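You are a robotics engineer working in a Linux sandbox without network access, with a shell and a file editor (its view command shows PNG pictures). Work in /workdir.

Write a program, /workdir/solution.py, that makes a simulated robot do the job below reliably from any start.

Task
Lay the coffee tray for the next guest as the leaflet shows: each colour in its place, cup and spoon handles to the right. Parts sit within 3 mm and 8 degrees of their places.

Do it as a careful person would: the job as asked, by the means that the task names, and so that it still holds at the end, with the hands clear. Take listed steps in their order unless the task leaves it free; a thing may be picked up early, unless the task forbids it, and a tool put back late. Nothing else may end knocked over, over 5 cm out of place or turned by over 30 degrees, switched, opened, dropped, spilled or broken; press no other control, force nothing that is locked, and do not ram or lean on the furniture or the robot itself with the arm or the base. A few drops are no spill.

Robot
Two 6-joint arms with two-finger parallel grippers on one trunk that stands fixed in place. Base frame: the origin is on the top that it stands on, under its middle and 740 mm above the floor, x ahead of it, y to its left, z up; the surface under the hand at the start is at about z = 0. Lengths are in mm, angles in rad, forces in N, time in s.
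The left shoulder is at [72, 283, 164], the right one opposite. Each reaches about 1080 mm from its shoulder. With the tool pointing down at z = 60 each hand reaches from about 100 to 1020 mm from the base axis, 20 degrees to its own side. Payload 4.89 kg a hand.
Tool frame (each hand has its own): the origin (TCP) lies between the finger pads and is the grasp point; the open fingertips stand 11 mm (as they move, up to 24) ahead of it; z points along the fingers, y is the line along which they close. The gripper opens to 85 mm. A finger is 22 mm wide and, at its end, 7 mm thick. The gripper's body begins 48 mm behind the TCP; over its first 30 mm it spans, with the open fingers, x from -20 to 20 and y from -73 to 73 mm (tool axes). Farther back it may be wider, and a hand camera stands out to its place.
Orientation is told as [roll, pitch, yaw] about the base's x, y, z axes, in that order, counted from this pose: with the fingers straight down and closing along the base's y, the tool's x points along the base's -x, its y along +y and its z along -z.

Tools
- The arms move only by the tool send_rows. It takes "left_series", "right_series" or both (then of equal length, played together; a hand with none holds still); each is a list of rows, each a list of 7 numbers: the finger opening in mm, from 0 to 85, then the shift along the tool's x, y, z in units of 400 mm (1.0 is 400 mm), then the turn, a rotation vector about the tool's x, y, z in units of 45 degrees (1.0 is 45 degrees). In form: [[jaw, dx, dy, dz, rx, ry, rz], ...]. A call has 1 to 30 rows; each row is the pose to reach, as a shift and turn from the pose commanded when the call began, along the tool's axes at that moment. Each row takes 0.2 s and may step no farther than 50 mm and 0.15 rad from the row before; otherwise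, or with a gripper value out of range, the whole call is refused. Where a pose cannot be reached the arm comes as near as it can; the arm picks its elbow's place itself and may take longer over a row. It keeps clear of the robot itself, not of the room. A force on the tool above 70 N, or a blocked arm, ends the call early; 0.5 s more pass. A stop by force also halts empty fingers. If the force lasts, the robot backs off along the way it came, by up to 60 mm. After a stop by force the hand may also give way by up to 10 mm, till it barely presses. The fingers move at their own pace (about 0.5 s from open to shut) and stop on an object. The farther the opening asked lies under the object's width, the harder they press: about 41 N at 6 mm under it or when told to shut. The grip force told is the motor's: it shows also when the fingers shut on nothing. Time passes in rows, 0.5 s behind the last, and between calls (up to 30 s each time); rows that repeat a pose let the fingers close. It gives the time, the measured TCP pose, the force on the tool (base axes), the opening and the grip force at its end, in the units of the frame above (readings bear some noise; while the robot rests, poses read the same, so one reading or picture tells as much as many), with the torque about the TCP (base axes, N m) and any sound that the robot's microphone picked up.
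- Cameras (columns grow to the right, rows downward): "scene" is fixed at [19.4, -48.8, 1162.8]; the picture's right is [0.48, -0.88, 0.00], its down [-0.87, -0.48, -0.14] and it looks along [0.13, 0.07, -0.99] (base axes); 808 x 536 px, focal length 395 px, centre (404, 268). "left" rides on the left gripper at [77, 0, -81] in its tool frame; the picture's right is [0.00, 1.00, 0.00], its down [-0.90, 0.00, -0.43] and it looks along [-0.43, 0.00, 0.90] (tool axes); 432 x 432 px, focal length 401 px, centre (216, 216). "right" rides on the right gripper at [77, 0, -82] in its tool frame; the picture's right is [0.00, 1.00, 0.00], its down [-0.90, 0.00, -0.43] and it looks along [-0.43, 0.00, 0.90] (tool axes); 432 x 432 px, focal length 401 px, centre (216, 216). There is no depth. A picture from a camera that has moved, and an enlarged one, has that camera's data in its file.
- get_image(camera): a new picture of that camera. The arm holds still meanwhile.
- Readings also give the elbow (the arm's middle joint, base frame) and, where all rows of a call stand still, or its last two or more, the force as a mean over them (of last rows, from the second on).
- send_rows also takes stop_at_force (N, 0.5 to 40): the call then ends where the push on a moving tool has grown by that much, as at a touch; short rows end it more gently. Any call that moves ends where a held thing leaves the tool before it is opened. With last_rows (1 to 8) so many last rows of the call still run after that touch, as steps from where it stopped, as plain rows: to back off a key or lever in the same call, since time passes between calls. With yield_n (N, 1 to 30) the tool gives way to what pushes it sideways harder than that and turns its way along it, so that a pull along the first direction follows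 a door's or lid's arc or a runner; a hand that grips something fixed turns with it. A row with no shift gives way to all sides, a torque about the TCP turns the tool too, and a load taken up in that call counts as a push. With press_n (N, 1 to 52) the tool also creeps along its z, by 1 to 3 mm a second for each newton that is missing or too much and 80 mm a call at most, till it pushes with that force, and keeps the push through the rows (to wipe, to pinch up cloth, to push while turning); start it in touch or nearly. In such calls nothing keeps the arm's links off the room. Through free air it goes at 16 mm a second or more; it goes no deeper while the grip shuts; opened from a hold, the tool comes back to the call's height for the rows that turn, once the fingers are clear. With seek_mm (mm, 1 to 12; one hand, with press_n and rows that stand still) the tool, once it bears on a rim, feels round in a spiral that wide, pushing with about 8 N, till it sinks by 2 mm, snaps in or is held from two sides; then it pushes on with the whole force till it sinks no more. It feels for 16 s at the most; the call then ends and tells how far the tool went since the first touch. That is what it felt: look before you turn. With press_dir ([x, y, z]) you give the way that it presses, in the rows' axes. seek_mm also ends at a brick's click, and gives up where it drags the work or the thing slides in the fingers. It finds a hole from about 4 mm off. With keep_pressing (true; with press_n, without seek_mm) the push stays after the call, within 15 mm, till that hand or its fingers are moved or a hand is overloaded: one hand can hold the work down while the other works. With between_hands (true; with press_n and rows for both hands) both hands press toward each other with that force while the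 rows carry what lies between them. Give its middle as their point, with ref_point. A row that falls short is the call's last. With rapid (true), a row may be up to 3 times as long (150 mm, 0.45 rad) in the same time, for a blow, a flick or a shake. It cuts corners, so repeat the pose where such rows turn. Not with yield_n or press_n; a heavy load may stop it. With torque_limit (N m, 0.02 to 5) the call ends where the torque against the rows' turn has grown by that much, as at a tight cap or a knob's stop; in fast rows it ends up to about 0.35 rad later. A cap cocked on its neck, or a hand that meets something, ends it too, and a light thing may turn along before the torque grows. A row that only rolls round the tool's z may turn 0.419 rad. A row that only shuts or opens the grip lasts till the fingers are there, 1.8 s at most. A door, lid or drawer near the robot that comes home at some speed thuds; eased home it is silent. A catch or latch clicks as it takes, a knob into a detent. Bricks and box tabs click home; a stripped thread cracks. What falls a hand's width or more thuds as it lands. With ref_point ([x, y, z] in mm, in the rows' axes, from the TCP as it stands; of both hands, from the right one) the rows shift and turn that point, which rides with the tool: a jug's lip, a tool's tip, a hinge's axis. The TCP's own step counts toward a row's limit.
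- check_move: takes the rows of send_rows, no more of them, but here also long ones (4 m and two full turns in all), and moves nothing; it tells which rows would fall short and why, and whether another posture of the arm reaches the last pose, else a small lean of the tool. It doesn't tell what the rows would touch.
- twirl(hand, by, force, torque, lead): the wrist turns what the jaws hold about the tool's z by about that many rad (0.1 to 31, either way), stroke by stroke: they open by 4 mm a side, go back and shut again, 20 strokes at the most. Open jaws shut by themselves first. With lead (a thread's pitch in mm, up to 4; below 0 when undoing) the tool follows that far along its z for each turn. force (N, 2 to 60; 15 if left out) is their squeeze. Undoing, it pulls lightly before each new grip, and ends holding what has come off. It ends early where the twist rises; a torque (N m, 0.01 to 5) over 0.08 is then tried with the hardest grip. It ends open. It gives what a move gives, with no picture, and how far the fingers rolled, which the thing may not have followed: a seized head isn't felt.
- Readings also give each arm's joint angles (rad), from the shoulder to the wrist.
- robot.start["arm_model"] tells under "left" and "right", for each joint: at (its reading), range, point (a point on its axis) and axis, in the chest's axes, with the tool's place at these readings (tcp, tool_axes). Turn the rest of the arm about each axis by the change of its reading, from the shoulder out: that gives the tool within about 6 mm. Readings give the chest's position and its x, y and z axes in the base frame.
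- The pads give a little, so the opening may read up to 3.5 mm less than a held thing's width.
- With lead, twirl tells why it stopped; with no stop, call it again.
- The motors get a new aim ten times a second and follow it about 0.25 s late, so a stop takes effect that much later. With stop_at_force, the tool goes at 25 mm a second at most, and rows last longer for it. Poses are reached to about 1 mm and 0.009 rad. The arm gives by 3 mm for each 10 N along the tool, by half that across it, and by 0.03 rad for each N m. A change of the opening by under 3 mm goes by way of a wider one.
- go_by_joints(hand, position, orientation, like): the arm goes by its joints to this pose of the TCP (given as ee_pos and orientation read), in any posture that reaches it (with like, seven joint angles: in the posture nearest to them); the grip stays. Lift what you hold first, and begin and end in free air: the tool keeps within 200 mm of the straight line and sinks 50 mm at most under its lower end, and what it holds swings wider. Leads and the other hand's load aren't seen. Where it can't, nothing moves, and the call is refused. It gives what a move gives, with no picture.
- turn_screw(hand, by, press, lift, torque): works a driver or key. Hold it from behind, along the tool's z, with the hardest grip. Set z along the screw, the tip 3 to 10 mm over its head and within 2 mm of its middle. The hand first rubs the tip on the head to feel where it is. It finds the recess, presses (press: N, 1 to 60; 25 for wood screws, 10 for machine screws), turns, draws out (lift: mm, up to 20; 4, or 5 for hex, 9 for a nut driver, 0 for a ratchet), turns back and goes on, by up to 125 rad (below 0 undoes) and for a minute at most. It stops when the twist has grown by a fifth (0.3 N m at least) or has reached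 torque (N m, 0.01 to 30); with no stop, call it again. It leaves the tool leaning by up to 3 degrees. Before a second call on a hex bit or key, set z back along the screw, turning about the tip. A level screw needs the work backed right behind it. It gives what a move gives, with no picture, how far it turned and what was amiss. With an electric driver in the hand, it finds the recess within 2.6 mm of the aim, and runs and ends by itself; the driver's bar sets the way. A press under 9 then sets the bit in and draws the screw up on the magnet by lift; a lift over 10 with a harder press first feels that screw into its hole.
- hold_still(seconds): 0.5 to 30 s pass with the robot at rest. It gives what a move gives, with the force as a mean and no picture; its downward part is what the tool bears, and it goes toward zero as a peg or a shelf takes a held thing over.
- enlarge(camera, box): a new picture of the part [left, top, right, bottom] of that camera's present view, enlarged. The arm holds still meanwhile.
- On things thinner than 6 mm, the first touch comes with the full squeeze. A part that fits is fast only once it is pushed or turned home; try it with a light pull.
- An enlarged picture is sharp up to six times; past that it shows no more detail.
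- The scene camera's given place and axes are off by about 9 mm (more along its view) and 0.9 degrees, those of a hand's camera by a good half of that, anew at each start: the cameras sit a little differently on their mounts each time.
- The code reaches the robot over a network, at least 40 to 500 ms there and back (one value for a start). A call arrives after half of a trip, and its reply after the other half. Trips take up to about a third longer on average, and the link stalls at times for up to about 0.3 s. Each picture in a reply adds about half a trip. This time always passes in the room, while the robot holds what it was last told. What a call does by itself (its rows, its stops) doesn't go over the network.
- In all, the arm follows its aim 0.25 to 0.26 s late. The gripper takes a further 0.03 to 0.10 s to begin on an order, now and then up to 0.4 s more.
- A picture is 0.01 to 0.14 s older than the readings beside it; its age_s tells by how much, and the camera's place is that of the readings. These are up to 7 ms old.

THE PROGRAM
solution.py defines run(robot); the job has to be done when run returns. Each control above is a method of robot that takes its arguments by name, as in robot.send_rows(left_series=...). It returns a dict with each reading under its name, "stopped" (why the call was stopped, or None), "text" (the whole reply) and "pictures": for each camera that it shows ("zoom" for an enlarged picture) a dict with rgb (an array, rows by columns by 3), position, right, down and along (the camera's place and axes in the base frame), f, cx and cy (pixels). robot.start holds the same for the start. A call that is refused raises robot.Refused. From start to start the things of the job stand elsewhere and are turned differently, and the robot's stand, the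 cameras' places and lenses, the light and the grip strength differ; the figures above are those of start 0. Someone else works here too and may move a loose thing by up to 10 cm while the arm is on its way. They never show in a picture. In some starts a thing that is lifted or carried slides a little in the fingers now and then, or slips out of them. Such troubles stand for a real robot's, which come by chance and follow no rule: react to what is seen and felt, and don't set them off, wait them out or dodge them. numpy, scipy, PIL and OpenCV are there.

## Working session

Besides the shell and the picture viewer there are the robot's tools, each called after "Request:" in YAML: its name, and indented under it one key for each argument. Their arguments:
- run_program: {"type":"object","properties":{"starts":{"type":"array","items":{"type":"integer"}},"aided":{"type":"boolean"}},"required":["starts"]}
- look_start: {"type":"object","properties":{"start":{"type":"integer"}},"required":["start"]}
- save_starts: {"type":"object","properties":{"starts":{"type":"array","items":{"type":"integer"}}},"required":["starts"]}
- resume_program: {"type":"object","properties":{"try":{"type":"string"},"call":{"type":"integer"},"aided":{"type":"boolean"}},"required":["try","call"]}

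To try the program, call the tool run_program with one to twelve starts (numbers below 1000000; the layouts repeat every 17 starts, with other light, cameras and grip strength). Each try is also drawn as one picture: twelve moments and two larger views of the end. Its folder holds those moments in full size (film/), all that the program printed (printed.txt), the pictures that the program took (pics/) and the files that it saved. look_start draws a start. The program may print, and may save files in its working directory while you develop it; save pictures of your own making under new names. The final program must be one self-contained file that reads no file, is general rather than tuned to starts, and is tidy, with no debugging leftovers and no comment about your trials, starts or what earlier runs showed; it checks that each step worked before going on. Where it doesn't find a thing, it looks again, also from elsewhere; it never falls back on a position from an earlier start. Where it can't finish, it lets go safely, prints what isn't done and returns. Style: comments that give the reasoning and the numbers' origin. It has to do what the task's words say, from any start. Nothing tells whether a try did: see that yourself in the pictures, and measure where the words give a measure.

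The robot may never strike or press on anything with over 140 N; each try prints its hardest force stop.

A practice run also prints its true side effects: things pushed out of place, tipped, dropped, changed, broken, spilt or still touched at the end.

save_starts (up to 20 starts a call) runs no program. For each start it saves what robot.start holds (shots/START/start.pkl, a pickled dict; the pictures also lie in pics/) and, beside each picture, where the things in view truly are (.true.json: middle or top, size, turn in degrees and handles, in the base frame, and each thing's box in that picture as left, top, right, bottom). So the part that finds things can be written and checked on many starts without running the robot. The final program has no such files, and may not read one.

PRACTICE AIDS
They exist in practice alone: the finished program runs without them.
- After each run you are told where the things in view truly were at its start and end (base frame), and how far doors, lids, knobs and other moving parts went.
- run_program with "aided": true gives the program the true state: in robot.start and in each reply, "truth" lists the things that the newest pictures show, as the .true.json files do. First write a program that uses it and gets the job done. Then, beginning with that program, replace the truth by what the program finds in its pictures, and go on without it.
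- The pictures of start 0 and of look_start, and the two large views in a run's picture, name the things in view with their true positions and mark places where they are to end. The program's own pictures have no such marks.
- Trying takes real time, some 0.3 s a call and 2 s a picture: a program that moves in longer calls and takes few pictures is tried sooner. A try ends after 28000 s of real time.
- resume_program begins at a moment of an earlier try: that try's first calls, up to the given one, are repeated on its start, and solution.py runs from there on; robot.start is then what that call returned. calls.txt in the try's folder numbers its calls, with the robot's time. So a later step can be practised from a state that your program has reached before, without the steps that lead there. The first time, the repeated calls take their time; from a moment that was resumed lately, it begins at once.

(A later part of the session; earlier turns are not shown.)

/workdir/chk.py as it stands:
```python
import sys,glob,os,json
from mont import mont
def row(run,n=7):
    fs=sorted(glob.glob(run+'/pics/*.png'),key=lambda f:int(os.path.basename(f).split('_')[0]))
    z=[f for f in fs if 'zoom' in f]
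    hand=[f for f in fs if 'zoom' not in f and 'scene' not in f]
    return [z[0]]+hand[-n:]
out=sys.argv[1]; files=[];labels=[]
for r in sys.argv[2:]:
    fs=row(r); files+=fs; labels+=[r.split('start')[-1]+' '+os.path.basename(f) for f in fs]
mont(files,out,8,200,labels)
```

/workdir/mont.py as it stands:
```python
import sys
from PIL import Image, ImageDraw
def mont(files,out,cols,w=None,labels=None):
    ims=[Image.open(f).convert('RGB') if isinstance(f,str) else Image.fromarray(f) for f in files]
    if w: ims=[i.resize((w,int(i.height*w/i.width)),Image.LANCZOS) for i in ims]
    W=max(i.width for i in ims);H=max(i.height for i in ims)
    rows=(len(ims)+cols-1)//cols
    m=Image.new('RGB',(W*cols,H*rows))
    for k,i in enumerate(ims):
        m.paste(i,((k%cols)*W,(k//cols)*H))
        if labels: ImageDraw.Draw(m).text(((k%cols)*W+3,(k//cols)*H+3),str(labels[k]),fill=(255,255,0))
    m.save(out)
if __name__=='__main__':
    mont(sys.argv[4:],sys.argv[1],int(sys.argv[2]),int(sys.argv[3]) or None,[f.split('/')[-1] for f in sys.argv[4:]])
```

Request:
run_program:
  starts: [200,201,202,203,204,205,206,207,208,209,211,213]

```text
start 200: the program ran to its end; ended at 661 s after 402 calls; force stops 0; side effects: none; picture: runs/041_start200/film.png
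truly, at the start (base frame, mm): tea packet middle [378.0, -390.0, 38.0], turned -90.0 degrees; tea packet middle [423.0, -390.0, 38.0], turned -90.0 degrees; tea packet middle [333.0, -390.0, 38.0], turned -90.0 degrees; coffee capsule middle [393.0, -481.0, 15.0], turned 84.0 degrees; coffee capsule middle [444.0, -311.0, 15.0], turned -68.0 degrees; coffee capsule middle [561.0, -449.0, 15.0], turned -166.0 degrees; coffee capsule middle [262.0, -319.0, 15.0], turned -139.0 degrees; milk pot middle [538.0, -369.0, 14.0], turned -71.0 degrees; milk pot middle [185.0, -225.0, 14.0], turned -85.0 degrees; sugar pot middle [88.0, 101.0, 22.0], turned -49.0 degrees; sugar pot lid middle [489.0, 270.0, 14.0], turned 37.0 degrees; espresso cup middle [391.0, 210.0, 28.0], turned -76.0 degrees; espresso cup middle [298.0, 384.0, 28.0], turned -177.0 degrees; espresso spoon middle [257.0, 213.0, 15.0], turned -90.0 degrees; espresso spoon middle [293.0, 213.0, 15.0], turned -90.0 degrees; leaflet middle [621.0, -75.0, 133.0], turned -91.0 degrees
truly, at the end (base frame, mm): tea packet middle [438.0, 69.0, 52.0], turned -90.0 degrees; tea packet middle [438.0, -5.0, 52.0], turned -90.0 degrees; tea packet middle [438.0, -76.0, 52.0], turned -90.0 degrees; coffee capsule middle [368.0, 80.0, 24.0], turned 160.0 degrees; coffee capsule middle [369.0, 28.0, 24.0], turned -23.0 degrees; coffee capsule middle [368.0, -25.0, 24.0], turned -121.0 degrees; coffee capsule middle [367.0, -76.0, 24.0], turned -124.0 degrees; milk pot middle [352.0, -200.0, 23.0], turned -26.0 degrees; milk pot middle [353.0, -144.0, 23.0], turned -101.0 degrees; sugar pot middle [423.0, -184.0, 31.0], turned -18.0 degrees; sugar pot lid middle [422.0, -185.0, 60.0], turned -8.0 degrees; espresso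 cup middle [295.0, -36.0, 37.0], turned -90.0 degrees; espresso cup middle [295.0, 59.0, 37.0], turned -90.0 degrees; espresso spoon middle [303.0, -167.0, 28.0], turned -90.0 degrees; espresso spoon middle [271.0, -166.0, 28.0], turned -90.0 degrees
The tray is laid.

start 201: the program ran to its end; ended at 597 s after 400 calls; force stops 0; side effects: none; picture: runs/041_start201/film.png
truly, at the start (base frame, mm): tea packet middle [378.0, -290.0, 38.0], turned -90.0 degrees; tea packet middle [423.0, -290.0, 38.0], turned -90.0 degrees; tea packet middle [333.0, -290.0, 38.0], turned -90.0 degrees; coffee capsule middle [163.0, -47.0, 15.0], turned 77.0 degrees; coffee capsule middle [190.0, -119.0, 15.0], turned 30.0 degrees; coffee capsule middle [451.0, -200.0, 15.0], turned 106.0 degrees; milk pot middle [93.0, -90.0, 14.0], turned -4.0 degrees; milk pot middle [177.0, -200.0, 14.0], turned 133.0 degrees; sugar pot middle [434.0, 308.0, 22.0], turned -91.0 degrees; sugar pot lid middle [579.0, 321.0, 14.0], turned -95.0 degrees; espresso cup middle [361.0, 303.0, 28.0], turned -94.0 degrees; espresso cup middle [545.0, 461.0, 28.0], turned 144.0 degrees; espresso spoon middle [257.0, 313.0, 15.0], turned -90.0 degrees; espresso spoon middle [293.0, 313.0, 15.0], turned -90.0 degrees; leaflet middle [594.0, 42.0, 133.0], turned -91.0 degrees; coffee tray middle [356.0, 40.0, 19.0], turned -90.0 degrees
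truly, at the end (base frame, mm): tea packet middle [438.0, 169.0, 52.0], turned -90.0 degrees; tea packet middle [439.0, 95.0, 52.0], turned -90.0 degrees; tea packet middle [439.0, 24.0, 52.0], turned -90.0 degrees; coffee capsule middle [368.0, 181.0, 24.0], turned 62.0 degrees; coffee capsule middle [368.0, 128.0, 24.0], turned 28.0 degrees; coffee capsule middle [368.0, 76.0, 24.0], turned 136.0 degrees; coffee capsule middle [368.0, 24.0, 24.0], turned 61.0 degrees; milk pot middle [353.0, -45.0, 23.0], turned -49.0 degrees; milk pot middle [353.0, -100.0, 23.0], turned 118.0 degrees; sugar pot middle [422.0, -85.0, 31.0], turned -136.0 degrees; sugar pot lid middle [422.0, -85.0, 60.0], turned -140.0 degrees; espresso cup middle [294.0, 159.0, 37.0], turned -90.0 degrees; espresso cup middle [294.0, 64.0, 37.0], turned -90.0 degrees; espresso spoon middle [305.0, -68.0, 28.0], turned -90.0 degrees; espresso spoon middle [271.0, -67.0, 28.0], turned -90.0 degrees
The tray is laid.

start 202: the program ran to its end; ended at 642 s after 402 calls; force stops 0; side effects: none; picture: runs/041_start202/film.png
truly, at the start (base frame, mm): tea packet middle [278.0, -290.0, 38.0], turned -90.0 degrees; tea packet middle [323.0, -290.0, 38.0], turned -90.0 degrees; tea packet middle [233.0, -290.0, 38.0], turned -90.0 degrees; coffee capsule middle [462.0, -252.0, 15.0], turned 56.0 degrees; coffee capsule middle [161.0, -261.0, 15.0], turned -18.0 degrees; coffee capsule middle [377.0, -425.0, 15.0], turned -29.0 degrees; coffee capsule middle [401.0, -320.0, 15.0], turned -90.0 degrees; milk pot middle [72.0, -210.0, 14.0], turned -125.0 degrees; sugar pot middle [445.0, 382.0, 22.0], turned 163.0 degrees; espresso cup middle [311.0, 304.0, 28.0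], turned -114.0 degrees; espresso cup middle [203.0, 438.0, 28.0], turned 61.0 degrees; espresso spoon middle [157.0, 313.0, 15.0], turned -90.0 degrees; espresso spoon middle [193.0, 313.0, 15.0], turned -90.0 degrees; leaflet middle [508.0, 26.0, 133.0], turned -91.0 degrees; coffee tray middle [256.0, 40.0, 19.0], turned -90.0 degrees
truly, at the end (base frame, mm): tea packet middle [338.0, 168.0, 52.0], turned -90.0 degrees; tea packet middle [337.0, 96.0, 52.0], turned -90.0 degrees; tea packet middle [338.0, 23.0, 52.0], turned -90.0 degrees; coffee capsule middle [268.0, 181.0, 24.0], turned 102.0 degrees; coffee capsule middle [268.0, 128.0, 24.0], turned 11.0 degrees; coffee capsule middle [268.0, 77.0, 24.0], turned 31.0 degrees; coffee capsule middle [268.0, 25.0, 24.0], turned -45.0 degrees; milk pot middle [253.0, -44.0, 23.0], turned -170.0 degrees; milk pot middle [253.0, -99.0, 23.0], turned -64.0 degrees; sugar pot middle [322.0, -85.0, 31.0], turned 103.0 degrees; sugar pot lid middle [322.0, -85.0, 60.0], turned 132.0 degrees; espresso cup middle [195.0, 64.0, 37.0], turned -90.0 degrees; espresso cup middle [194.0, 159.0, 37.0], turned -91.0 degrees; espresso spoon middle [203.0, -65.0, 28.0], turned -90.0 degrees; espresso spoon middle [171.0, -66.0, 28.0], turned -90.0 degrees; pink t-shirt middle [224.0, -872.0, 2.0]
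The tray is laid.

start 203: the program ran to its end; ended at 753 s after 408 calls; force stops 0; side effects: none; picture: runs/041_start203/film.png
truly, at the start (base frame, mm): tea packet middle [378.0, -340.0, 38.0], turned -90.0 degrees; tea packet middle [423.0, -340.0, 38.0], turned -90.0 degrees; tea packet middle [333.0, -340.0, 38.0], turned -90.0 degrees; coffee capsule middle [528.0, -348.0, 15.0], turned 94.0 degrees; coffee capsule middle [244.0, -258.0, 15.0], turned 38.0 degrees; coffee capsule middle [99.0, -41.0, 15.0], turned -7.0 degrees; milk pot middle [236.0, -429.0, 14.0], turned 97.0 degrees; milk pot middle [391.0, -471.0, 14.0], turned -93.0 degrees; sugar pot middle [161.0, 155.0, 22.0], turned 85.0 degrees; sugar pot lid middle [528.0, 342.0, 14.0], turned -156.0 degrees; espresso cup middle [394.0, 253.0, 28.0], turned 86.0 degrees; espresso cup middle [392.0, 376.0, 28.0], turned -56.0 degrees; espresso spoon middle [257.0, 263.0, 15.0], turned -90.0 degrees; espresso spoon middle [293.0, 263.0, 15.0], turned -90.0 degrees; leaflet middle [592.0, 25.0, 133.0], turned -92.0 degrees; coffee tray middle [356.0, -10.0, 19.0], turned -90.0 degrees
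truly, at the end (base frame, mm): tea packet middle [438.0, 118.0, 52.0], turned -90.0 degrees; tea packet middle [438.0, 47.0, 52.0], turned -90.0 degrees; tea packet middle [438.0, -26.0, 52.0], turned -90.0 degrees; coffee capsule middle [368.0, 130.0, 24.0], turned 139.0 degrees; coffee capsule middle [369.0, 78.0, 24.0], turned 144.0 degrees; coffee capsule middle [368.0, 25.0, 24.0], turned 83.0 degrees; coffee capsule middle [369.0, -26.0, 24.0], turned -53.0 degrees; milk pot middle [354.0, -95.0, 23.0], turned 126.0 degrees; milk pot middle [354.0, -150.0, 23.0], turned -33.0 degrees; sugar pot middle [421.0, -135.0, 31.0], turned 99.0 degrees; espresso cup middle [294.0, 14.0, 37.0], turned -90.0 degrees; espresso cup middle [294.0, 109.0, 37.0], turned -90.0 degrees; espresso spoon middle [304.0, -117.0, 28.0], turned -90.0 degrees; espresso spoon middle [271.0, -117.0, 28.0], turned -90.0 degrees
The tray is laid.

start 204: the program ran to its end; ended at 679 s after 424 calls; force stops 0; side effects: none; picture: runs/041_start204/film.png
truly, at the start (base frame, mm): tea packet middle [328.0, -240.0, 38.0], turned -90.0 degrees; tea packet middle [373.0, -240.0, 38.0], turned -90.0 degrees; tea packet middle [283.0, -240.0, 38.0], turned -90.0 degrees; coffee capsule middle [3.0, -271.0, 15.0], turned -12.0 degrees; coffee capsule middle [427.0, -285.0, 15.0], turned -105.0 degrees; coffee capsule middle [194.0, -186.0, 15.0], turned 5.0 degrees; milk pot middle [170.0, -253.0, 14.0], turned -43.0 degrees; milk pot middle [316.0, -344.0, 14.0], turned -136.0 degrees; sugar pot middle [3.0, 207.0, 22.0], turned -48.0 degrees; sugar pot lid middle [453.0, 467.0, 14.0], turned -20.0 degrees; espresso cup middle [400.0, 358.0, 28.0], turned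 -53.0 degrees; espresso cup middle [343.0, 495.0, 28.0], turned 109.0 degrees; espresso spoon middle [207.0, 363.0, 15.0], turned -90.0 degrees; espresso spoon middle [243.0, 363.0, 15.0], turned -90.0 degrees; leaflet middle [584.0, 119.0, 133.0], turned -90.0 degrees; coffee tray middle [306.0, 90.0, 19.0], turned -90.0 degrees
truly, at the end (base frame, mm): tea packet middle [388.0, 218.0, 52.0], turned -90.0 degrees; tea packet middle [388.0, 147.0, 52.0], turned -90.0 degrees; tea packet middle [389.0, 74.0, 52.0], turned -90.0 degrees; coffee capsule middle [318.0, 229.0, 24.0], turned -132.0 degrees; coffee capsule middle [318.0, 178.0, 24.0], turned -59.0 degrees; coffee capsule middle [317.0, 125.0, 24.0], turned 5.0 degrees; coffee capsule middle [319.0, 74.0, 24.0], turned -3.0 degrees; milk pot middle [303.0, 5.0, 23.0], turned -58.0 degrees; milk pot middle [303.0, -49.0, 23.0], turned -105.0 degrees; espresso cup middle [244.0, 114.0, 37.0], turned -90.0 degrees; espresso cup middle [244.0, 209.0, 37.0], turned -90.0 degrees; espresso spoon middle [254.0, -16.0, 28.0], turned -90.0 degrees; espresso spoon middle [222.0, -17.0, 28.0], turned -90.0 degrees; light bulb middle [228.0, 825.0, 36.0], turned -90.0 degrees; studded top middle [228.0, 735.0, 22.0], turned -90.0 degrees
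The tray is laid.

start 205: the program ran to its end; ended at 612 s after 416 calls; force stops 0; side effects: none; picture: runs/041_start205/film.png
truly, at the start (base frame, mm): tea packet middle [328.0, -340.0, 38.0], turned -90.0 degrees; tea packet middle [373.0, -340.0, 38.0], turned -90.0 degrees; tea packet middle [283.0, -340.0, 38.0], turned -90.0 degrees; coffee capsule middle [347.0, -257.0, 15.0], turned -38.0 degrees; coffee capsule middle [465.0, -417.0, 15.0], turned 7.0 degrees; coffee capsule middle [417.0, -299.0, 15.0], turned -156.0 degrees; coffee capsule middle [219.0, -371.0, 15.0], turned -98.0 degrees; milk pot middle [209.0, -257.0, 14.0], turned -86.0 degrees; milk pot middle [76.0, -213.0, 14.0], turned -177.0 degrees; sugar pot lid middle [12.0, 144.0, 14.0], turned 40.0 degrees; espresso cup middle [343.0, 260.0, 28.0], turned 77.0 degrees; espresso cup middle [472.0, 262.0, 28.0], turned -30.0 degrees; espresso spoon middle [207.0, 263.0, 15.0], turned -90.0 degrees; espresso spoon middle [243.0, 263.0, 15.0], turned -90.0 degrees; leaflet middle [573.0, -24.0, 133.0], turned -88.0 degrees; coffee tray middle [306.0, -10.0, 19.0], turned -90.0 degrees
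truly, at the end (base frame, mm): tea packet middle [388.0, 118.0, 52.0], turned -90.0 degrees; tea packet middle [387.0, 46.0, 52.0], turned -90.0 degrees; tea packet middle [387.0, -26.0, 52.0], turned -90.0 degrees; coffee capsule middle [317.0, 130.0, 24.0], turned -8.0 degrees; coffee capsule middle [319.0, 79.0, 24.0], turned 67.0 degrees; coffee capsule middle [318.0, 27.0, 24.0], turned -111.0 degrees; coffee capsule middle [318.0, -26.0, 24.0], turned -5.0 degrees; milk pot middle [303.0, -151.0, 23.0], turned -85.0 degrees; milk pot middle [302.0, -95.0, 23.0], turned 138.0 degrees; sugar pot middle [373.0, -134.0, 31.0], turned 120.0 degrees; sugar pot lid middle [373.0, -135.0, 60.0], turned 86.0 degrees; espresso cup middle [244.0, 109.0, 37.0], turned -90.0 degrees; espresso cup middle [244.0, 14.0, 37.0], turned -90.0 degrees; espresso spoon middle [254.0, -117.0, 28.0], turned -91.0 degrees; espresso spoon middle [221.0, -117.0, 28.0], turned -90.0 degrees; opal tube middle [348.0, 725.0, 45.0], turned -90.0 degrees
The tray is laid.

start 206: the program ran to its end; ended at 642 s after 410 calls; force stops 0; side effects: none; picture: runs/041_start206/film.png
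truly, at the start (base frame, mm): tea packet middle [378.0, -290.0, 38.0], turned -90.0 degrees; tea packet middle [423.0, -290.0, 38.0], turned -90.0 degrees; tea packet middle [333.0, -290.0, 38.0], turned -90.0 degrees; coffee capsule middle [419.0, -428.0, 15.0], turned 133.0 degrees; coffee capsule middle [165.0, 100.0, 15.0], turned -138.0 degrees; coffee capsule middle [573.0, -304.0, 15.0], turned -171.0 degrees; milk pot middle [285.0, -364.0, 14.0], turned 129.0 degrees; milk pot middle [257.0, -230.0, 14.0], turned 4.0 degrees; sugar pot lid middle [263.0, 449.0, 14.0], turned -103.0 degrees; espresso cup middle [363.0, 282.0, 28.0], turned -86.0 degrees; espresso cup middle [400.0, 417.0, 28.0], turned -123.0 degrees; espresso spoon middle [257.0, 313.0, 15.0], turned -90.0 degrees; espresso spoon middle [293.0, 313.0, 15.0], turned -90.0 degrees; leaflet middle [629.0, -14.0, 133.0], turned -88.0 degrees; coffee tray middle [356.0, 40.0, 19.0], turned -90.0 degrees
truly, at the end (base frame, mm): coffee capsule middle [369.0, 24.0, 24.0], turned -127.0 degrees; milk pot middle [353.0, -99.0, 23.0], turned 159.0 degrees; milk pot middle [354.0, -45.0, 23.0], turned 4.0 degrees; sugar pot middle [422.0, -85.0, 31.0], turned 38.0 degrees; sugar pot lid middle [421.0, -85.0, 60.0], turned -179.0 degrees; espresso cup middle [294.0, 64.0, 37.0], turned -90.0 degrees; espresso spoon middle [270.0, -67.0, 28.0], turned -90.0 degrees; espresso spoon middle [304.0, -66.0, 28.0], turned -90.0 degrees
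The tray is laid.

start 207: the program ran to its end; ended at 855 s after 464 calls; force stops 0; side effects: none; picture: runs/041_start207/film.png
truly, at the start (base frame, mm): tea packet middle [378.0, -290.0, 38.0], turned -90.0 degrees; tea packet middle [423.0, -290.0, 38.0], turned -90.0 degrees; tea packet middle [333.0, -290.0, 38.0], turned -90.0 degrees; coffee capsule middle [532.0, -224.0, 15.0], turned 125.0 degrees; coffee capsule middle [128.0, 11.0, 15.0], turned -22.0 degrees; coffee capsule middle [236.0, -226.0, 15.0], turned -161.0 degrees; coffee capsule middle [521.0, -302.0, 15.0], turned -22.0 degrees; milk pot middle [235.0, -340.0, 14.0], turned 134.0 degrees; milk pot middle [490.0, -406.0, 14.0], turned -155.0 degrees; sugar pot middle [574.0, 305.0, 22.0], turned -6.0 degrees; sugar pot lid middle [478.0, 370.0, 14.0], turned -106.0 degrees; espresso cup middle [369.0, 354.0, 28.0], turned 77.0 degrees; espresso cup middle [460.0, 469.0, 28.0], turned 129.0 degrees; espresso spoon middle [257.0, 313.0, 15.0], turned -90.0 degrees; espresso spoon middle [293.0, 313.0, 15.0], turned -90.0 degrees; leaflet middle [626.0, 42.0, 133.0], turned -90.0 degrees
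truly, at the end (base frame, mm): tea packet middle [438.0, 24.0, 52.0], turned 90.0 degrees; coffee capsule middle [368.0, 129.0, 24.0], turned -41.0 degrees; coffee capsule middle [368.0, 75.0, 24.0], turned -147.0 degrees; coffee capsule middle [368.0, 24.0, 24.0], turned 23.0 degrees; milk pot middle [354.0, -45.0, 23.0], turned 149.0 degrees; milk pot middle [353.0, -99.0, 23.0], turned -110.0 degrees; sugar pot middle [421.0, -84.0, 31.0], turned -9.0 degrees; sugar pot lid middle [421.0, -84.0, 60.0], turned -166.0 degrees; espresso cup middle [294.0, 159.0, 37.0], turned -90.0 degrees; espresso cup middle [294.0, 64.0, 37.0], turned -90.0 degrees; espresso spoon middle [303.0, -66.0, 28.0], turned -90.0 degrees; espresso spoon middle [270.0, -67.0, 28.0], turned -91.0 degrees; light bulb middle [278.0, 775.0, 36.0], turned -90.0 degrees
The tray is laid.

start 208: the program ran to its end; ended at 728 s after 392 calls; force stops 0; side effects: none; picture: runs/041_start208/film.png
truly, at the start (base frame, mm): tea packet middle [378.0, -340.0, 38.0], turned -90.0 degrees; tea packet middle [423.0, -340.0, 38.0], turned -90.0 degrees; tea packet middle [333.0, -340.0, 38.0], turned -90.0 degrees; coffee capsule middle [342.0, -488.0, 15.0], turned -27.0 degrees; coffee capsule middle [518.0, -348.0, 15.0], turned 32.0 degrees; milk pot middle [286.0, -259.0, 14.0], turned -98.0 degrees; sugar pot middle [552.0, 283.0, 22.0], turned -5.0 degrees; sugar pot lid middle [394.0, 343.0, 14.0], turned -11.0 degrees; espresso cup middle [441.0, 250.0, 28.0], turned -82.0 degrees; espresso cup middle [280.0, 395.0, 28.0], turned -45.0 degrees; espresso spoon middle [257.0, 263.0, 15.0], turned -90.0 degrees; espresso spoon middle [293.0, 263.0, 15.0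], turned -90.0 degrees; leaflet middle [604.0, 9.0, 133.0], turned -86.0 degrees; coffee tray middle [356.0, -10.0, 19.0], turned -90.0 degrees; lamp shade middle [438.0, 575.0, 54.0], turned -90.0 degrees
truly, at the end (base frame, mm): coffee capsule middle [368.0, 131.0, 24.0], turned -2.0 degrees; coffee capsule middle [369.0, 78.0, 24.0], turned 48.0 degrees; coffee capsule middle [369.0, 26.0, 24.0], turned 62.0 degrees; coffee capsule middle [368.0, -26.0, 24.0], turned 61.0 degrees; milk pot middle [353.0, -94.0, 23.0], turned 102.0 degrees; milk pot middle [354.0, -149.0, 23.0], turned -83.0 degrees; sugar pot middle [422.0, -136.0, 31.0], turned -4.0 degrees; sugar pot lid middle [421.0, -137.0, 60.0], turned -57.0 degrees; espresso cup middle [294.0, 14.0, 37.0], turned -90.0 degrees; espresso cup middle [294.0, 109.0, 37.0], turned -90.0 degrees; espresso spoon middle [305.0, -117.0, 28.0], turned -90.0 degrees; espresso spoon middle [271.0, -117.0, 28.0], turned -90.0 degrees
The tray is laid.

start 209: the program ran to its end; ended at 625 s after 421 calls; force stops 0; side effects: none; picture: runs/041_start209/film.png
truly, at the start (base frame, mm): tea packet middle [378.0, -290.0, 38.0], turned -90.0 degrees; tea packet middle [423.0, -290.0, 38.0], turned -90.0 degrees; tea packet middle [333.0, -290.0, 38.0], turned -90.0 degrees; coffee capsule middle [419.0, -212.0, 15.0], turned -19.0 degrees; coffee capsule middle [139.0, -90.0, 15.0], turned 168.0 degrees; coffee capsule middle [154.0, -156.0, 15.0], turned 84.0 degrees; coffee capsule middle [137.0, -307.0, 15.0], turned -89.0 degrees; milk pot middle [195.0, -254.0, 14.0], turned -164.0 degrees; milk pot middle [414.0, -414.0, 14.0], turned -176.0 degrees; sugar pot middle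 [147.0, 149.0, 22.0], turned -96.0 degrees; sugar pot lid middle [512.0, 274.0, 14.0], turned -20.0 degrees; espresso cup middle [434.0, 338.0, 28.0], turned -95.0 degrees; espresso cup middle [368.0, 449.0, 28.0], turned -108.0 degrees; espresso spoon middle [257.0, 313.0, 15.0], turned -90.0 degrees; espresso spoon middle [293.0, 313.0, 15.0], turned -90.0 degrees; leaflet middle [602.0, -23.0, 133.0], turned -85.0 degrees
truly, at the end (base frame, mm): tea packet middle [438.0, 168.0, 52.0], turned -90.0 degrees; tea packet middle [437.0, 95.0, 52.0], turned -90.0 degrees; tea packet middle [438.0, 25.0, 52.0], turned -90.0 degrees; coffee capsule middle [368.0, 181.0, 24.0], turned 11.0 degrees; coffee capsule middle [368.0, 129.0, 24.0], turned 154.0 degrees; coffee capsule middle [368.0, 77.0, 24.0], turned 70.0 degrees; coffee capsule middle [368.0, 24.0, 24.0], turned -60.0 degrees; milk pot middle [354.0, -45.0, 23.0], turned -164.0 degrees; milk pot middle [353.0, -99.0, 23.0], turned -131.0 degrees; sugar pot middle [422.0, -84.0, 31.0], turned -81.0 degrees; sugar pot lid middle [422.0, -85.0, 60.0], turned -65.0 degrees; espresso cup middle [294.0, 64.0, 37.0], turned -90.0 degrees; espresso cup middle [294.0, 159.0, 37.0], turned -90.0 degrees; espresso spoon middle [304.0, -67.0, 28.0], turned -90.0 degrees; espresso spoon middle [271.0, -67.0, 28.0], turned -90.0 degrees
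The tray is laid.

start 211: the program ran to its end; ended at 643 s after 405 calls; force stops 0; side effects: none; picture: runs/041_start211/film.png
truly, at the start (base frame, mm): tea packet middle [378.0, -290.0, 38.0], turned -90.0 degrees; tea packet middle [423.0, -290.0, 38.0], turned -90.0 degrees; tea packet middle [333.0, -290.0, 38.0], turned -90.0 degrees; coffee capsule middle [179.0, -119.0, 15.0], turned 27.0 degrees; coffee capsule middle [92.0, -162.0, 15.0], turned -157.0 degrees; coffee capsule middle [444.0, -199.0, 15.0], turned -79.0 degrees; coffee capsule middle [522.0, -303.0, 15.0], turned 85.0 degrees; milk pot middle [103.0, -250.0, 14.0], turned -39.0 degrees; milk pot middle [436.0, -394.0, 14.0], turned -68.0 degrees; sugar pot middle [185.0, 200.0, 22.0], turned 6.0 degrees; espresso cup middle [399.0, 322.0, 28.0], turned 57.0 degrees; espresso cup middle [524.0, 454.0, 28.0], turned -160.0 degrees; espresso spoon middle [257.0, 313.0, 15.0], turned -90.0 degrees; espresso spoon middle [293.0, 313.0, 15.0], turned -90.0 degrees; leaflet middle [610.0, 113.0, 133.0], turned -92.0 degrees; coffee tray middle [356.0, 40.0, 19.0], turned -90.0 degrees
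truly, at the end (base frame, mm): tea packet middle [438.0, 168.0, 52.0], turned -90.0 degrees; tea packet middle [438.0, 96.0, 52.0], turned -90.0 degrees; tea packet middle [437.0, 23.0, 52.0], turned -90.0 degrees; coffee capsule middle [368.0, 180.0, 24.0], turned 12.0 degrees; coffee capsule middle [367.0, 128.0, 24.0], turned 173.0 degrees; coffee capsule middle [368.0, 77.0, 24.0], turned -49.0 degrees; coffee capsule middle [368.0, 24.0, 24.0], turned 130.0 degrees; milk pot middle [353.0, -45.0, 23.0], turned -84.0 degrees; milk pot middle [354.0, -100.0, 23.0], turned -8.0 degrees; sugar pot middle [422.0, -85.0, 31.0], turned 20.0 degrees; sugar pot lid middle [422.0, -86.0, 60.0], turned -51.0 degrees; espresso cup middle [294.0, 159.0, 37.0], turned -90.0 degrees; espresso cup middle [294.0, 64.0, 37.0], turned -90.0 degrees; espresso spoon middle [303.0, -66.0, 28.0], turned -90.0 degrees; espresso spoon middle [270.0, -67.0, 28.0], turned -90.0 degrees; light bulb middle [278.0, 775.0, 36.0], turned -90.0 degrees
The tray is laid.

start 213: the program ran to its end; ended at 676 s after 456 calls; force stops 0; side effects: none; picture: runs/041_start213/film.png
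truly, at the start (base frame, mm): tea packet middle [328.0, -840.0, 38.0], turned -90.0 degrees; tea packet middle [373.0, -840.0, 38.0], turned -90.0 degrees; tea packet middle [283.0, -840.0, 38.0], turned -90.0 degrees; coffee capsule middle [245.0, -1016.0, 15.0], turned 65.0 degrees; coffee capsule middle [322.0, -955.0, 15.0], turned -126.0 degrees; coffee capsule middle [463.0, -925.0, 15.0], turned 43.0 degrees; coffee capsule middle [466.0, -815.0, 15.0], turned -25.0 degrees; milk pot middle [59.0, -609.0, 14.0], turned 112.0 degrees; milk pot middle [59.0, -849.0, 14.0], turned 112.0 degrees; sugar pot middle [69.0, -228.0, 22.0], turned 51.0 degrees; sugar pot lid middle [565.0, -170.0, 14.0], turned 20.0 degrees; espresso cup middle [330.0, -265.0, 28.0], turned -88.0 degrees; espresso spoon middle [207.0, -237.0, 15.0], turned -90.0 degrees; espresso spoon middle [243.0, -237.0, 15.0], turned -90.0 degrees; lamp shade middle [388.0, 75.0, 54.0], turned -90.0 degrees; opal tube middle [348.0, 225.0, 45.0], turned -90.0 degrees
truly, at the end (base frame, mm): tea packet middle [389.0, -382.0, 52.0], turned -90.0 degrees; tea packet middle [389.0, -455.0, 52.0], turned -90.0 degrees; tea packet middle [388.0, -525.0, 52.0], turned -90.0 degrees; coffee capsule middle [318.0, -371.0, 24.0], turned 155.0 degrees; coffee capsule middle [317.0, -422.0, 24.0], turned -111.0 degrees; coffee capsule middle [318.0, -474.0, 24.0], turned 42.0 degrees; coffee capsule middle [318.0, -525.0, 24.0], turned -25.0 degrees; milk pot middle [303.0, -595.0, 23.0], turned 172.0 degrees; milk pot middle [304.0, -651.0, 23.0], turned 66.0 degrees; sugar pot middle [372.0, -636.0, 31.0], turned -69.0 degrees; sugar pot lid middle [372.0, -637.0, 60.0], turned -40.0 degrees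; espresso cup middle [245.0, -486.0, 37.0], turned -89.0 degrees; espresso cup middle [244.0, -391.0, 37.0], turned -90.0 degrees; espresso spoon middle [255.0, -616.0, 28.0], turned -90.0 degrees; espresso spoon middle [220.0, -617.0, 28.0], turned -90.0 degrees
The tray is laid.
```

```bash
cd /workdir && cat meas35.py | head -30 | cut -c1-200; cat allp.py; python3 chk.py v/f41a.png runs/041_start20[0-5] && python3 chk.py v/f41b.png runs/041_start20[6-9] runs/041_start21*; ls runs/041_start207; for d in runs/041*; do echo $d $(ls $d/pics/*.png | grep -vc zoom); done
```

```text
import numpy as np
# true end middles as reported for batch 035: kind, x, y, turn
E={
154:"p389,119,-90 p389,46,90 p388,-26,-90 c319,130 c318,78 c318,26 c317,-26 m304,-150 m303,-94 o373,-135 l373,-135 u244,109,-91 u244,14,-90 s254,-117,-90 s221,-117,-90",
155:"p438,165,-91 p437,94,-91 p436,22,-90 c368,178 c368,127 c368,73 c367,23 m352,-101 m352,-46 o419,-87 l419,-87 u294,158,-91 u293,63,-91 s270,-69,-91 s302,-67,-91",
156:"p438,168,-90 p438,96,-90 p439,22,-90 c368,180 c368,127 c369,76 c369,23 m352,-45 m353,-100 u295,158,-90 u294,63,-90 s304,-68,-90 s271,-66,-90",
157:"p438,119,-90 p439,46,-90 p438,-26,-90 c368,130 c368,78 c368,26 c368,-26 m353,-94 m354,-150 o421,-134 l421,-134 u294,14,-90 u294,109,-90 s305,-118,-90 s271,-116,-90",
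158:"p439,168,-90 p437,95,-90 p438,24,-90 c369,180 c368,129 c368,75 c369,24 m354,-45 m353,-99 o422,-85 l422,-85 u295,64,-90 u294,159,-90 s304,-66,-90 s270,-67,-90",
159:"c318,179 c319,127 c319,76 c317,23 m304,-45 m303,-100 o371,-86 l371,-85 u244,159,-90 u244,64,-90 s254,-66,-90 s221,-66,-90",
160:"p438,169,-90 p438,97,-90 p438,24,-90 c369,180 c369,128 c368,75 c368,24 m353,-44 m354,-99 o422,-86 l421,-86 u294,64,-90 s304,-66,-90 s271,-67,-90",
161:"p439,217,-90 c369,74 m354,-50 m354,5 o423,-36 u294,208,-90 u294,113,-90 s270,-17,-90 s305,-17,-90",
162:"p386,-381,-90 p386,-454,-90 p387,-525,-90 c316,-370 c317,-421 c316,-473 m302,-649 l372,-634 u243,-486,-86 u242,-390,-87 s253,-615,-90 s220,-616,-90",
163:"p388,119,-90 c318,130 c317,79 c318,26 c317,-26 m302,-94 o370,-134 u243,15,-90 u244,110,-90 s252,-116,-91 s219,-116,-90",
164:"p439,97,-90 p438,24,-90 c368,180 c369,128 c368,76 c369,24 m354,-99 m354,-44 o423,-84 l424,-83 u294,159,-90 u295,64,-90 s305,-66,-90 s272,-67,-90",
165:"p438,-6,-89 p438,-76,-90 c369,79 c367,-24 c367,-77 m353,-145 m352,-200 o421,-186 l422,-187 u294,-37,-90 u295,58,-87 s303,-167,-90 s271,-167,-90"}
T={154:(306,-10),155:(356,40),156:(356,40),157:(356,-10),158:(356,40),159:(306,40),160:(356,40),161:(356,90),162:(306,-510),163:(306,-10),164:(356,40),165:(356,-60)}
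S={'p':[(82,128),(82,56),(82,-16)],'c':[(12,y) for y in (140,88,36,-16)],'m':[(-3,-85),(-3,-140)],'o':[(66,-125)],'l':[(66,-125)],'u':[(-62,118.5),(-62,23.5)],'s':[(-52.2,-107.4),(-85.2,-107.4)]}
for k,txt in E.items():
    A=[];B=[];turn=[];N=[]
    for w in txt.split():
        v=list(map(float,w[1:].split(',')));p=np.array(v[:2])-T[k]
        s=min(S[w[0]],key=lambda s:np.hypot(*(p-s)));A.append(s);B.append(p);N.append(w)
        if len(v)>2: turn.append(abs((v[2]+90+90)%180-90) if w[0]=='p' else abs(v[2]+90))
    A=np.array(A,float);B=np.array(B)
    a=(A-A.mean(0))@[1,1j];b=(B-B.mean(0))@[1,1j];r=np.sum(b*a.conj());r/=abs(r)
    res=abs(b-a*r);raw=np.hypot(*(B-A).T)
    t=(B.mean(0)@[1,1j])-(A.mean(0)@[1,1j])*r
    print(k,len(A),'tray moved %.1f mm %.1f deg | worst vs tray as it is %.1f (%s) | vs tray as it stood %.1f | turn %.0f'%(abs(t),np.degrees(np.angle(r)),res.max(),N[res.argmax()],raw.max(),max(turn)
import sys,glob,os
from mont import mont
run,out,a,b=sys.argv[1],sys.argv[2],int(sys.argv[3]),int(sys.argv[4])
fs=sorted(glob.glob(run+'/pics/*.png'),key=lambda f:int(os.path.basename(f).split('_')[0]))
fs=[f for f in fs if 'zoom' not in f and a<=int(os.path.basename(f).split('_')[0])<=b]
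mont(fs,out,11,140,[os.path.basename(f)[:5] for f in fs]); print(len(fs))
calls.txt
film
film.png
pics
printed.txt
solution.py
runs/041_start200 78
runs/041_start201 76
runs/041_start202 78
runs/041_start203 78
runs/041_start204 81
runs/041_start205 79
runs/041_start206 78
runs/041_start207 88
runs/041_start208 76
runs/041_start209 79
runs/041_start211 77
runs/041_start213 89
```

View /workdir/v/f41a.png

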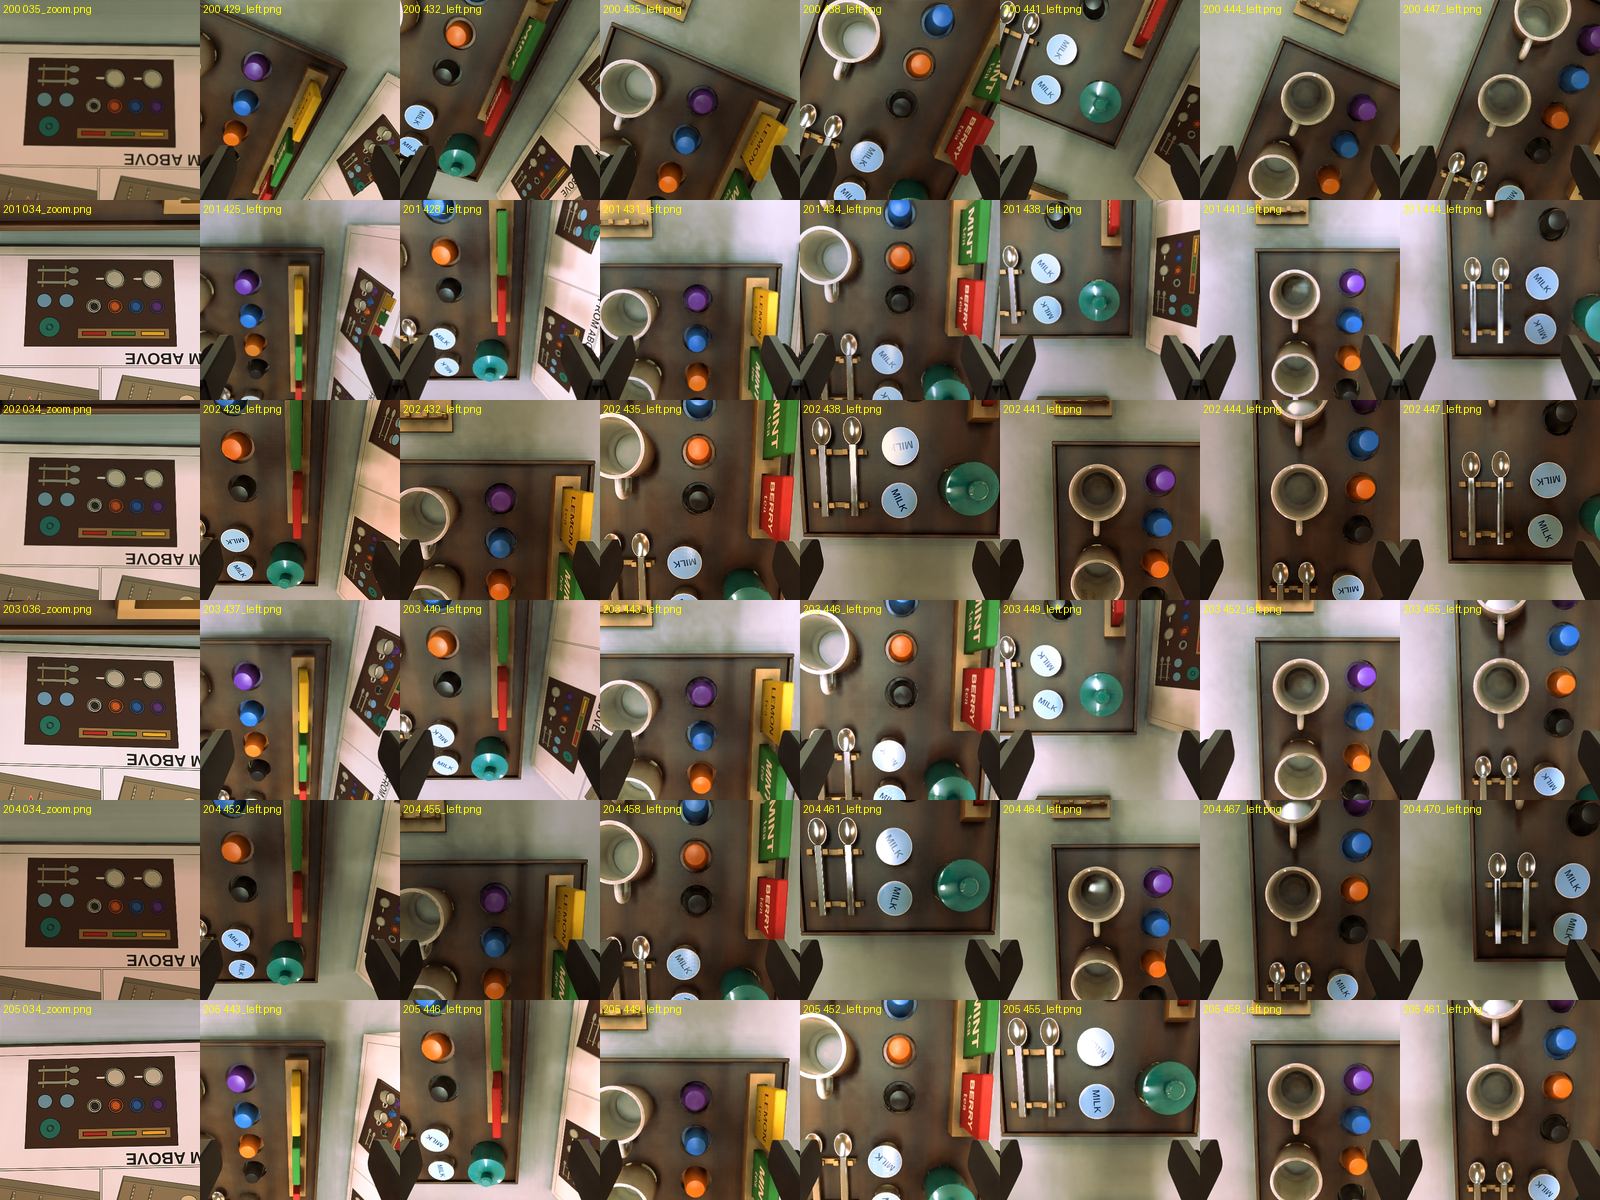

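View /workdir/v/f41b.png

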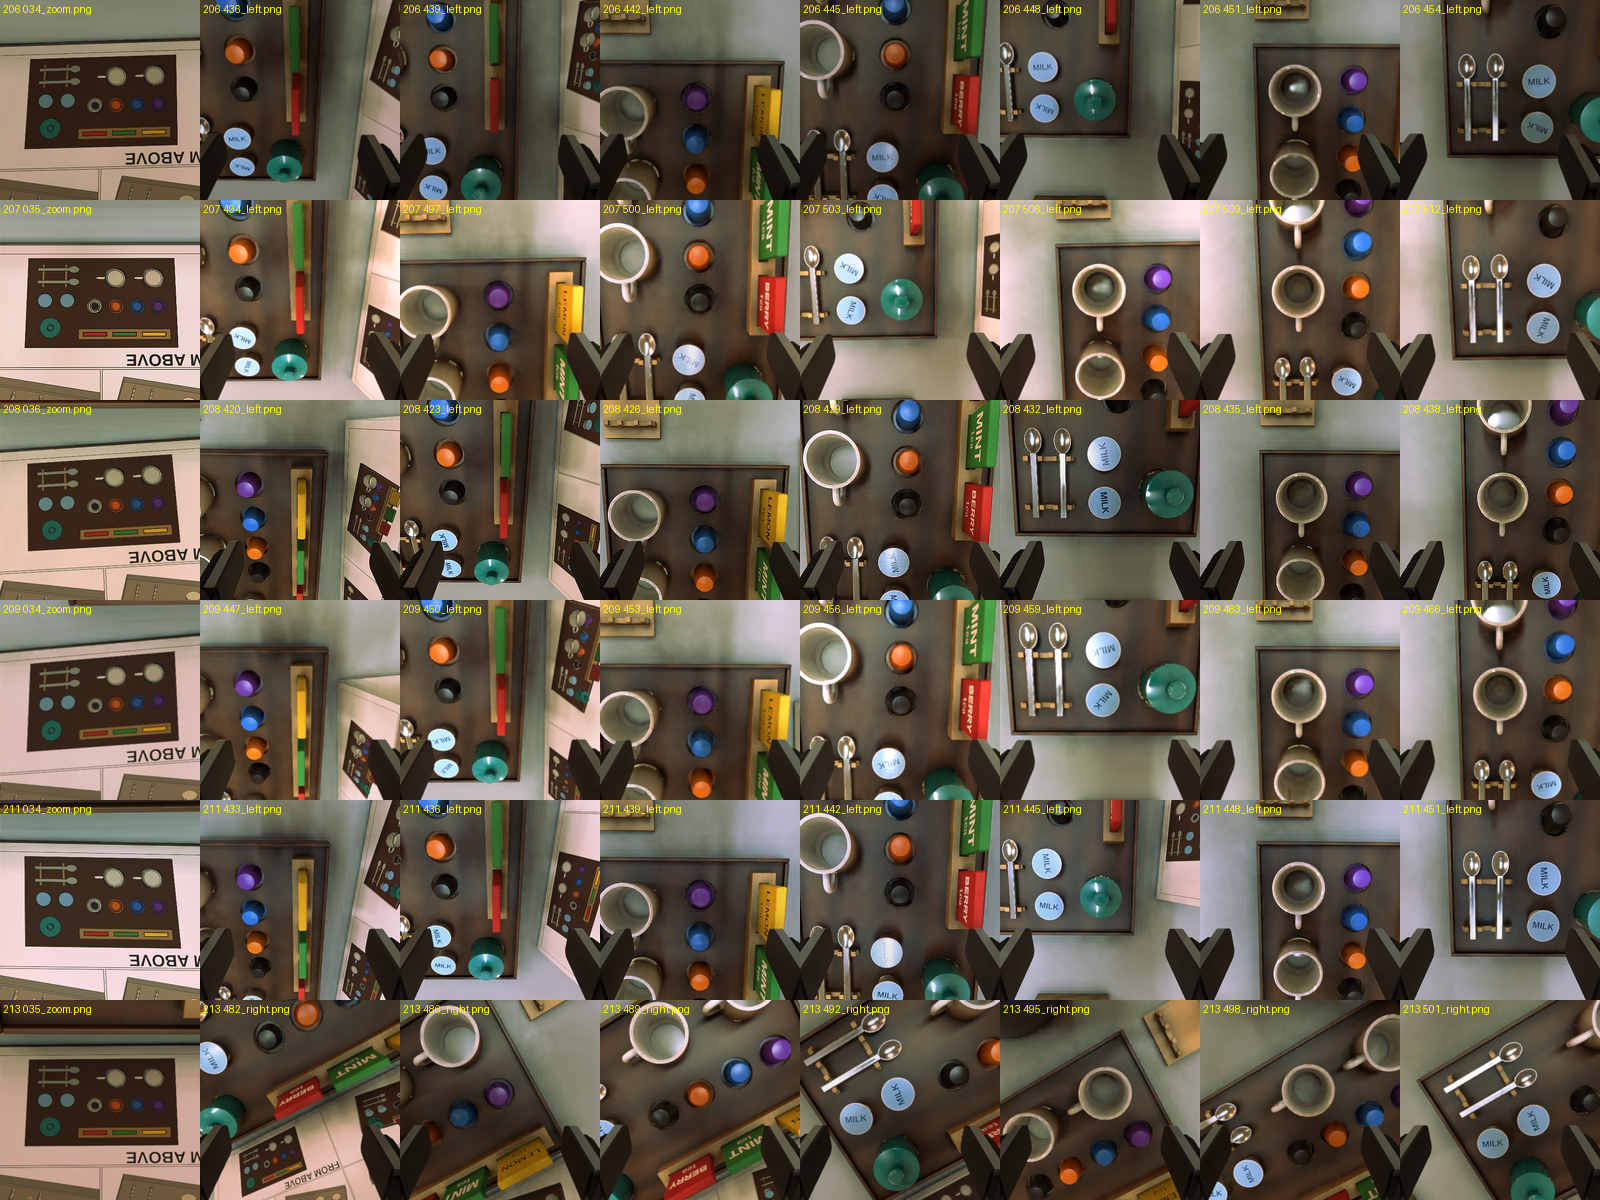

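```bash
cd /workdir && python3 - <<'E'
s=open('meas35.py').read()
a=s.index('E={'); b=s.index("S={")
new='''E={
200:"p438,69,-90 p438,-5,-90 p438,-76,-90 c368,80 c369,28 c368,-25 c367,-76 m352,-200 m353,-144 o423,-184 l422,-185 u295,-36,-90 u295,59,-90 s303,-167,-90 s271,-166,-90",
201:"p438,169,-90 p439,95,-90 p439,24,-90 c368,181 c368,128 c368,76 c368,24 m353,-45 m353,-100 o422,-85 l422,-85 u294,159,-90 u294,64,-90 s305,-68,-90 s271,-67,-90",
202:"p338,168,-90 p337,96,-90 p338,23,-90 c268,181 c268,128 c268,77 c268,25 m253,-44 m253,-99 o322,-85 l322,-85 u195,64,-90 u194,159,-91 s203,-65,-90 s171,-66,-90",
203:"p438,118,-90 p438,47,-90 p438,-26,-90 c368,130 c369,78 c368,25 c369,-26 m354,-95 m354,-150 o421,-135 u294,14,-90 u294,109,-90 s304,-117,-90 s271,-117,-90",
204:"p388,218,-90 p388,147,-90 p389,74,-90 c318,229 c318,178 c317,125 c319,74 m303,5 m303,-49 u244,114,-90 u244,209,-90 s254,-16,-90 s222,-17,-90",
205:"p388,118,-90 p387,46,-90 p387,-26,-90 c317,130 c319,79 c318,27 c318,-26 m303,-151 m302,-95 o373,-134 l373,-135 u244,109,-90 u244,14,-90 s254,-117,-91 s221,-117,-90",
206:"c369,24 m353,-99 m354,-45 o422,-85 l421,-85 u294,64,-90 s270,-67,-90 s304,-66,-90",
207:"p438,24,90 c368,129 c368,75 c368,24 m354,-45 m353,-99 o421,-84 l421,-84 u294,159,-90 u294,64,-90 s303,-66,-90 s270,-67,-91",
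208:"c368,131 c369,78 c369,26 c368,-26 m353,-94 m354,-149 o422,-136 l421,-137 u294,14,-90 u294,109,-90 s305,-117,-90 s271,-117,-90",
209:"p438,168,-90 p437,95,-90 p438,25,-90 c368,181 c368,129 c368,77 c368,24 m354,-45 m353,-99 o422,-84 l422,-85 u294,64,-90 u294,159,-90 s304,-67,-90 s271,-67,-90",
211:"p438,168,-90 p438,96,-90 p437,23,-90 c368,180 c367,128 c368,77 c368,24 m353,-45 m354,-100 o422,-85 l422,-86 u294,159,-90 u294,64,-90 s303,-66,-90 s270,-67,-90",
213:"p389,-382,-90 p389,-455,-90 p388,-525,-90 c318,-371 c317,-422 c318,-474 c318,-525 m303,-595 m304,-651 o372,-636 l372,-637 u245,-486,-89 u244,-391,-90 s255,-616,-90 s220,-617,-90"}
T={200:(356,-60),201:(356,40),202:(256,40),203:(356,-10),204:(306,90),205:(306,-10),206:(356,40),207:(356,40),208:(356,-10),209:(356,40),211:(356,40),213:(306,-510)}
'''
open('meas41.py','w').write(s[:a]+new+s[b:])
E
python3 meas41.py; python3 allp.py runs/041_start207 v/a207.png 0 999; python3 allp.py runs/041_start213 v/a213.png 0 999; grep -h -v "send_rows$\|check_move$\|get_image$\|enlarge$" runs/041*/calls.txt | head -5 | cut -c1-200
```

```text
200 15 tray moved 0.3 mm -0.2 deg | worst vs tray as it is 1.5 (o423,-184) | vs tray as it stood 1.4 | turn 0
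201 15 tray moved 0.3 mm 0.0 deg | worst vs tray as it is 1.4 (p439,95,-90) | vs tray as it stood 1.4 | turn 0
202 15 tray moved 0.6 mm -0.1 deg | worst vs tray as it is 1.7 (s203,-65,-90) | vs tray as it stood 2.5 | turn 1
203 14 tray moved 0.3 mm 0.0 deg | worst vs tray as it is 1.3 (o421,-135) | vs tray as it stood 1.0 | turn 0
204 13 tray moved 0.3 mm 0.0 deg | worst vs tray as it is 1.7 (c317,125) | vs tray as it stood 1.4 | turn 0
205 15 tray moved 0.2 mm 0.1 deg | worst vs tray as it is 1.4 (c319,79) | vs tray as it stood 1.4 | turn 1
206 8 tray moved 0.6 mm -0.3 deg | worst vs tray as it is 1.0 (m354,-45) | vs tray as it stood 1.4 | turn 0
207 12 tray moved 0.5 mm -0.1 deg | worst vs tray as it is 1.5 (c368,75) | vs tray as it stood 1.6 | turn 1
208 12 tray moved 0.4 mm -0.1 deg | worst vs tray as it is 2.2 (l421,-137) | vs tray as it stood 2.2 | turn 0
209 15 tray moved 0.4 mm 0.0 deg | worst vs tray as it is 1.8 (p437,95,-90) | vs tray as it stood 1.4 | turn 0
211 15 tray moved 0.2 mm -0.1 deg | worst vs tray as it is 1.4 (m354,-100) | vs tray as it stood 1.6 | turn 0
213 15 tray moved 0.2 mm -0.1 deg | worst vs tray as it is 1.8 (l372,-637) | vs tray as it stood 2.0 | turn 1
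88
89
```

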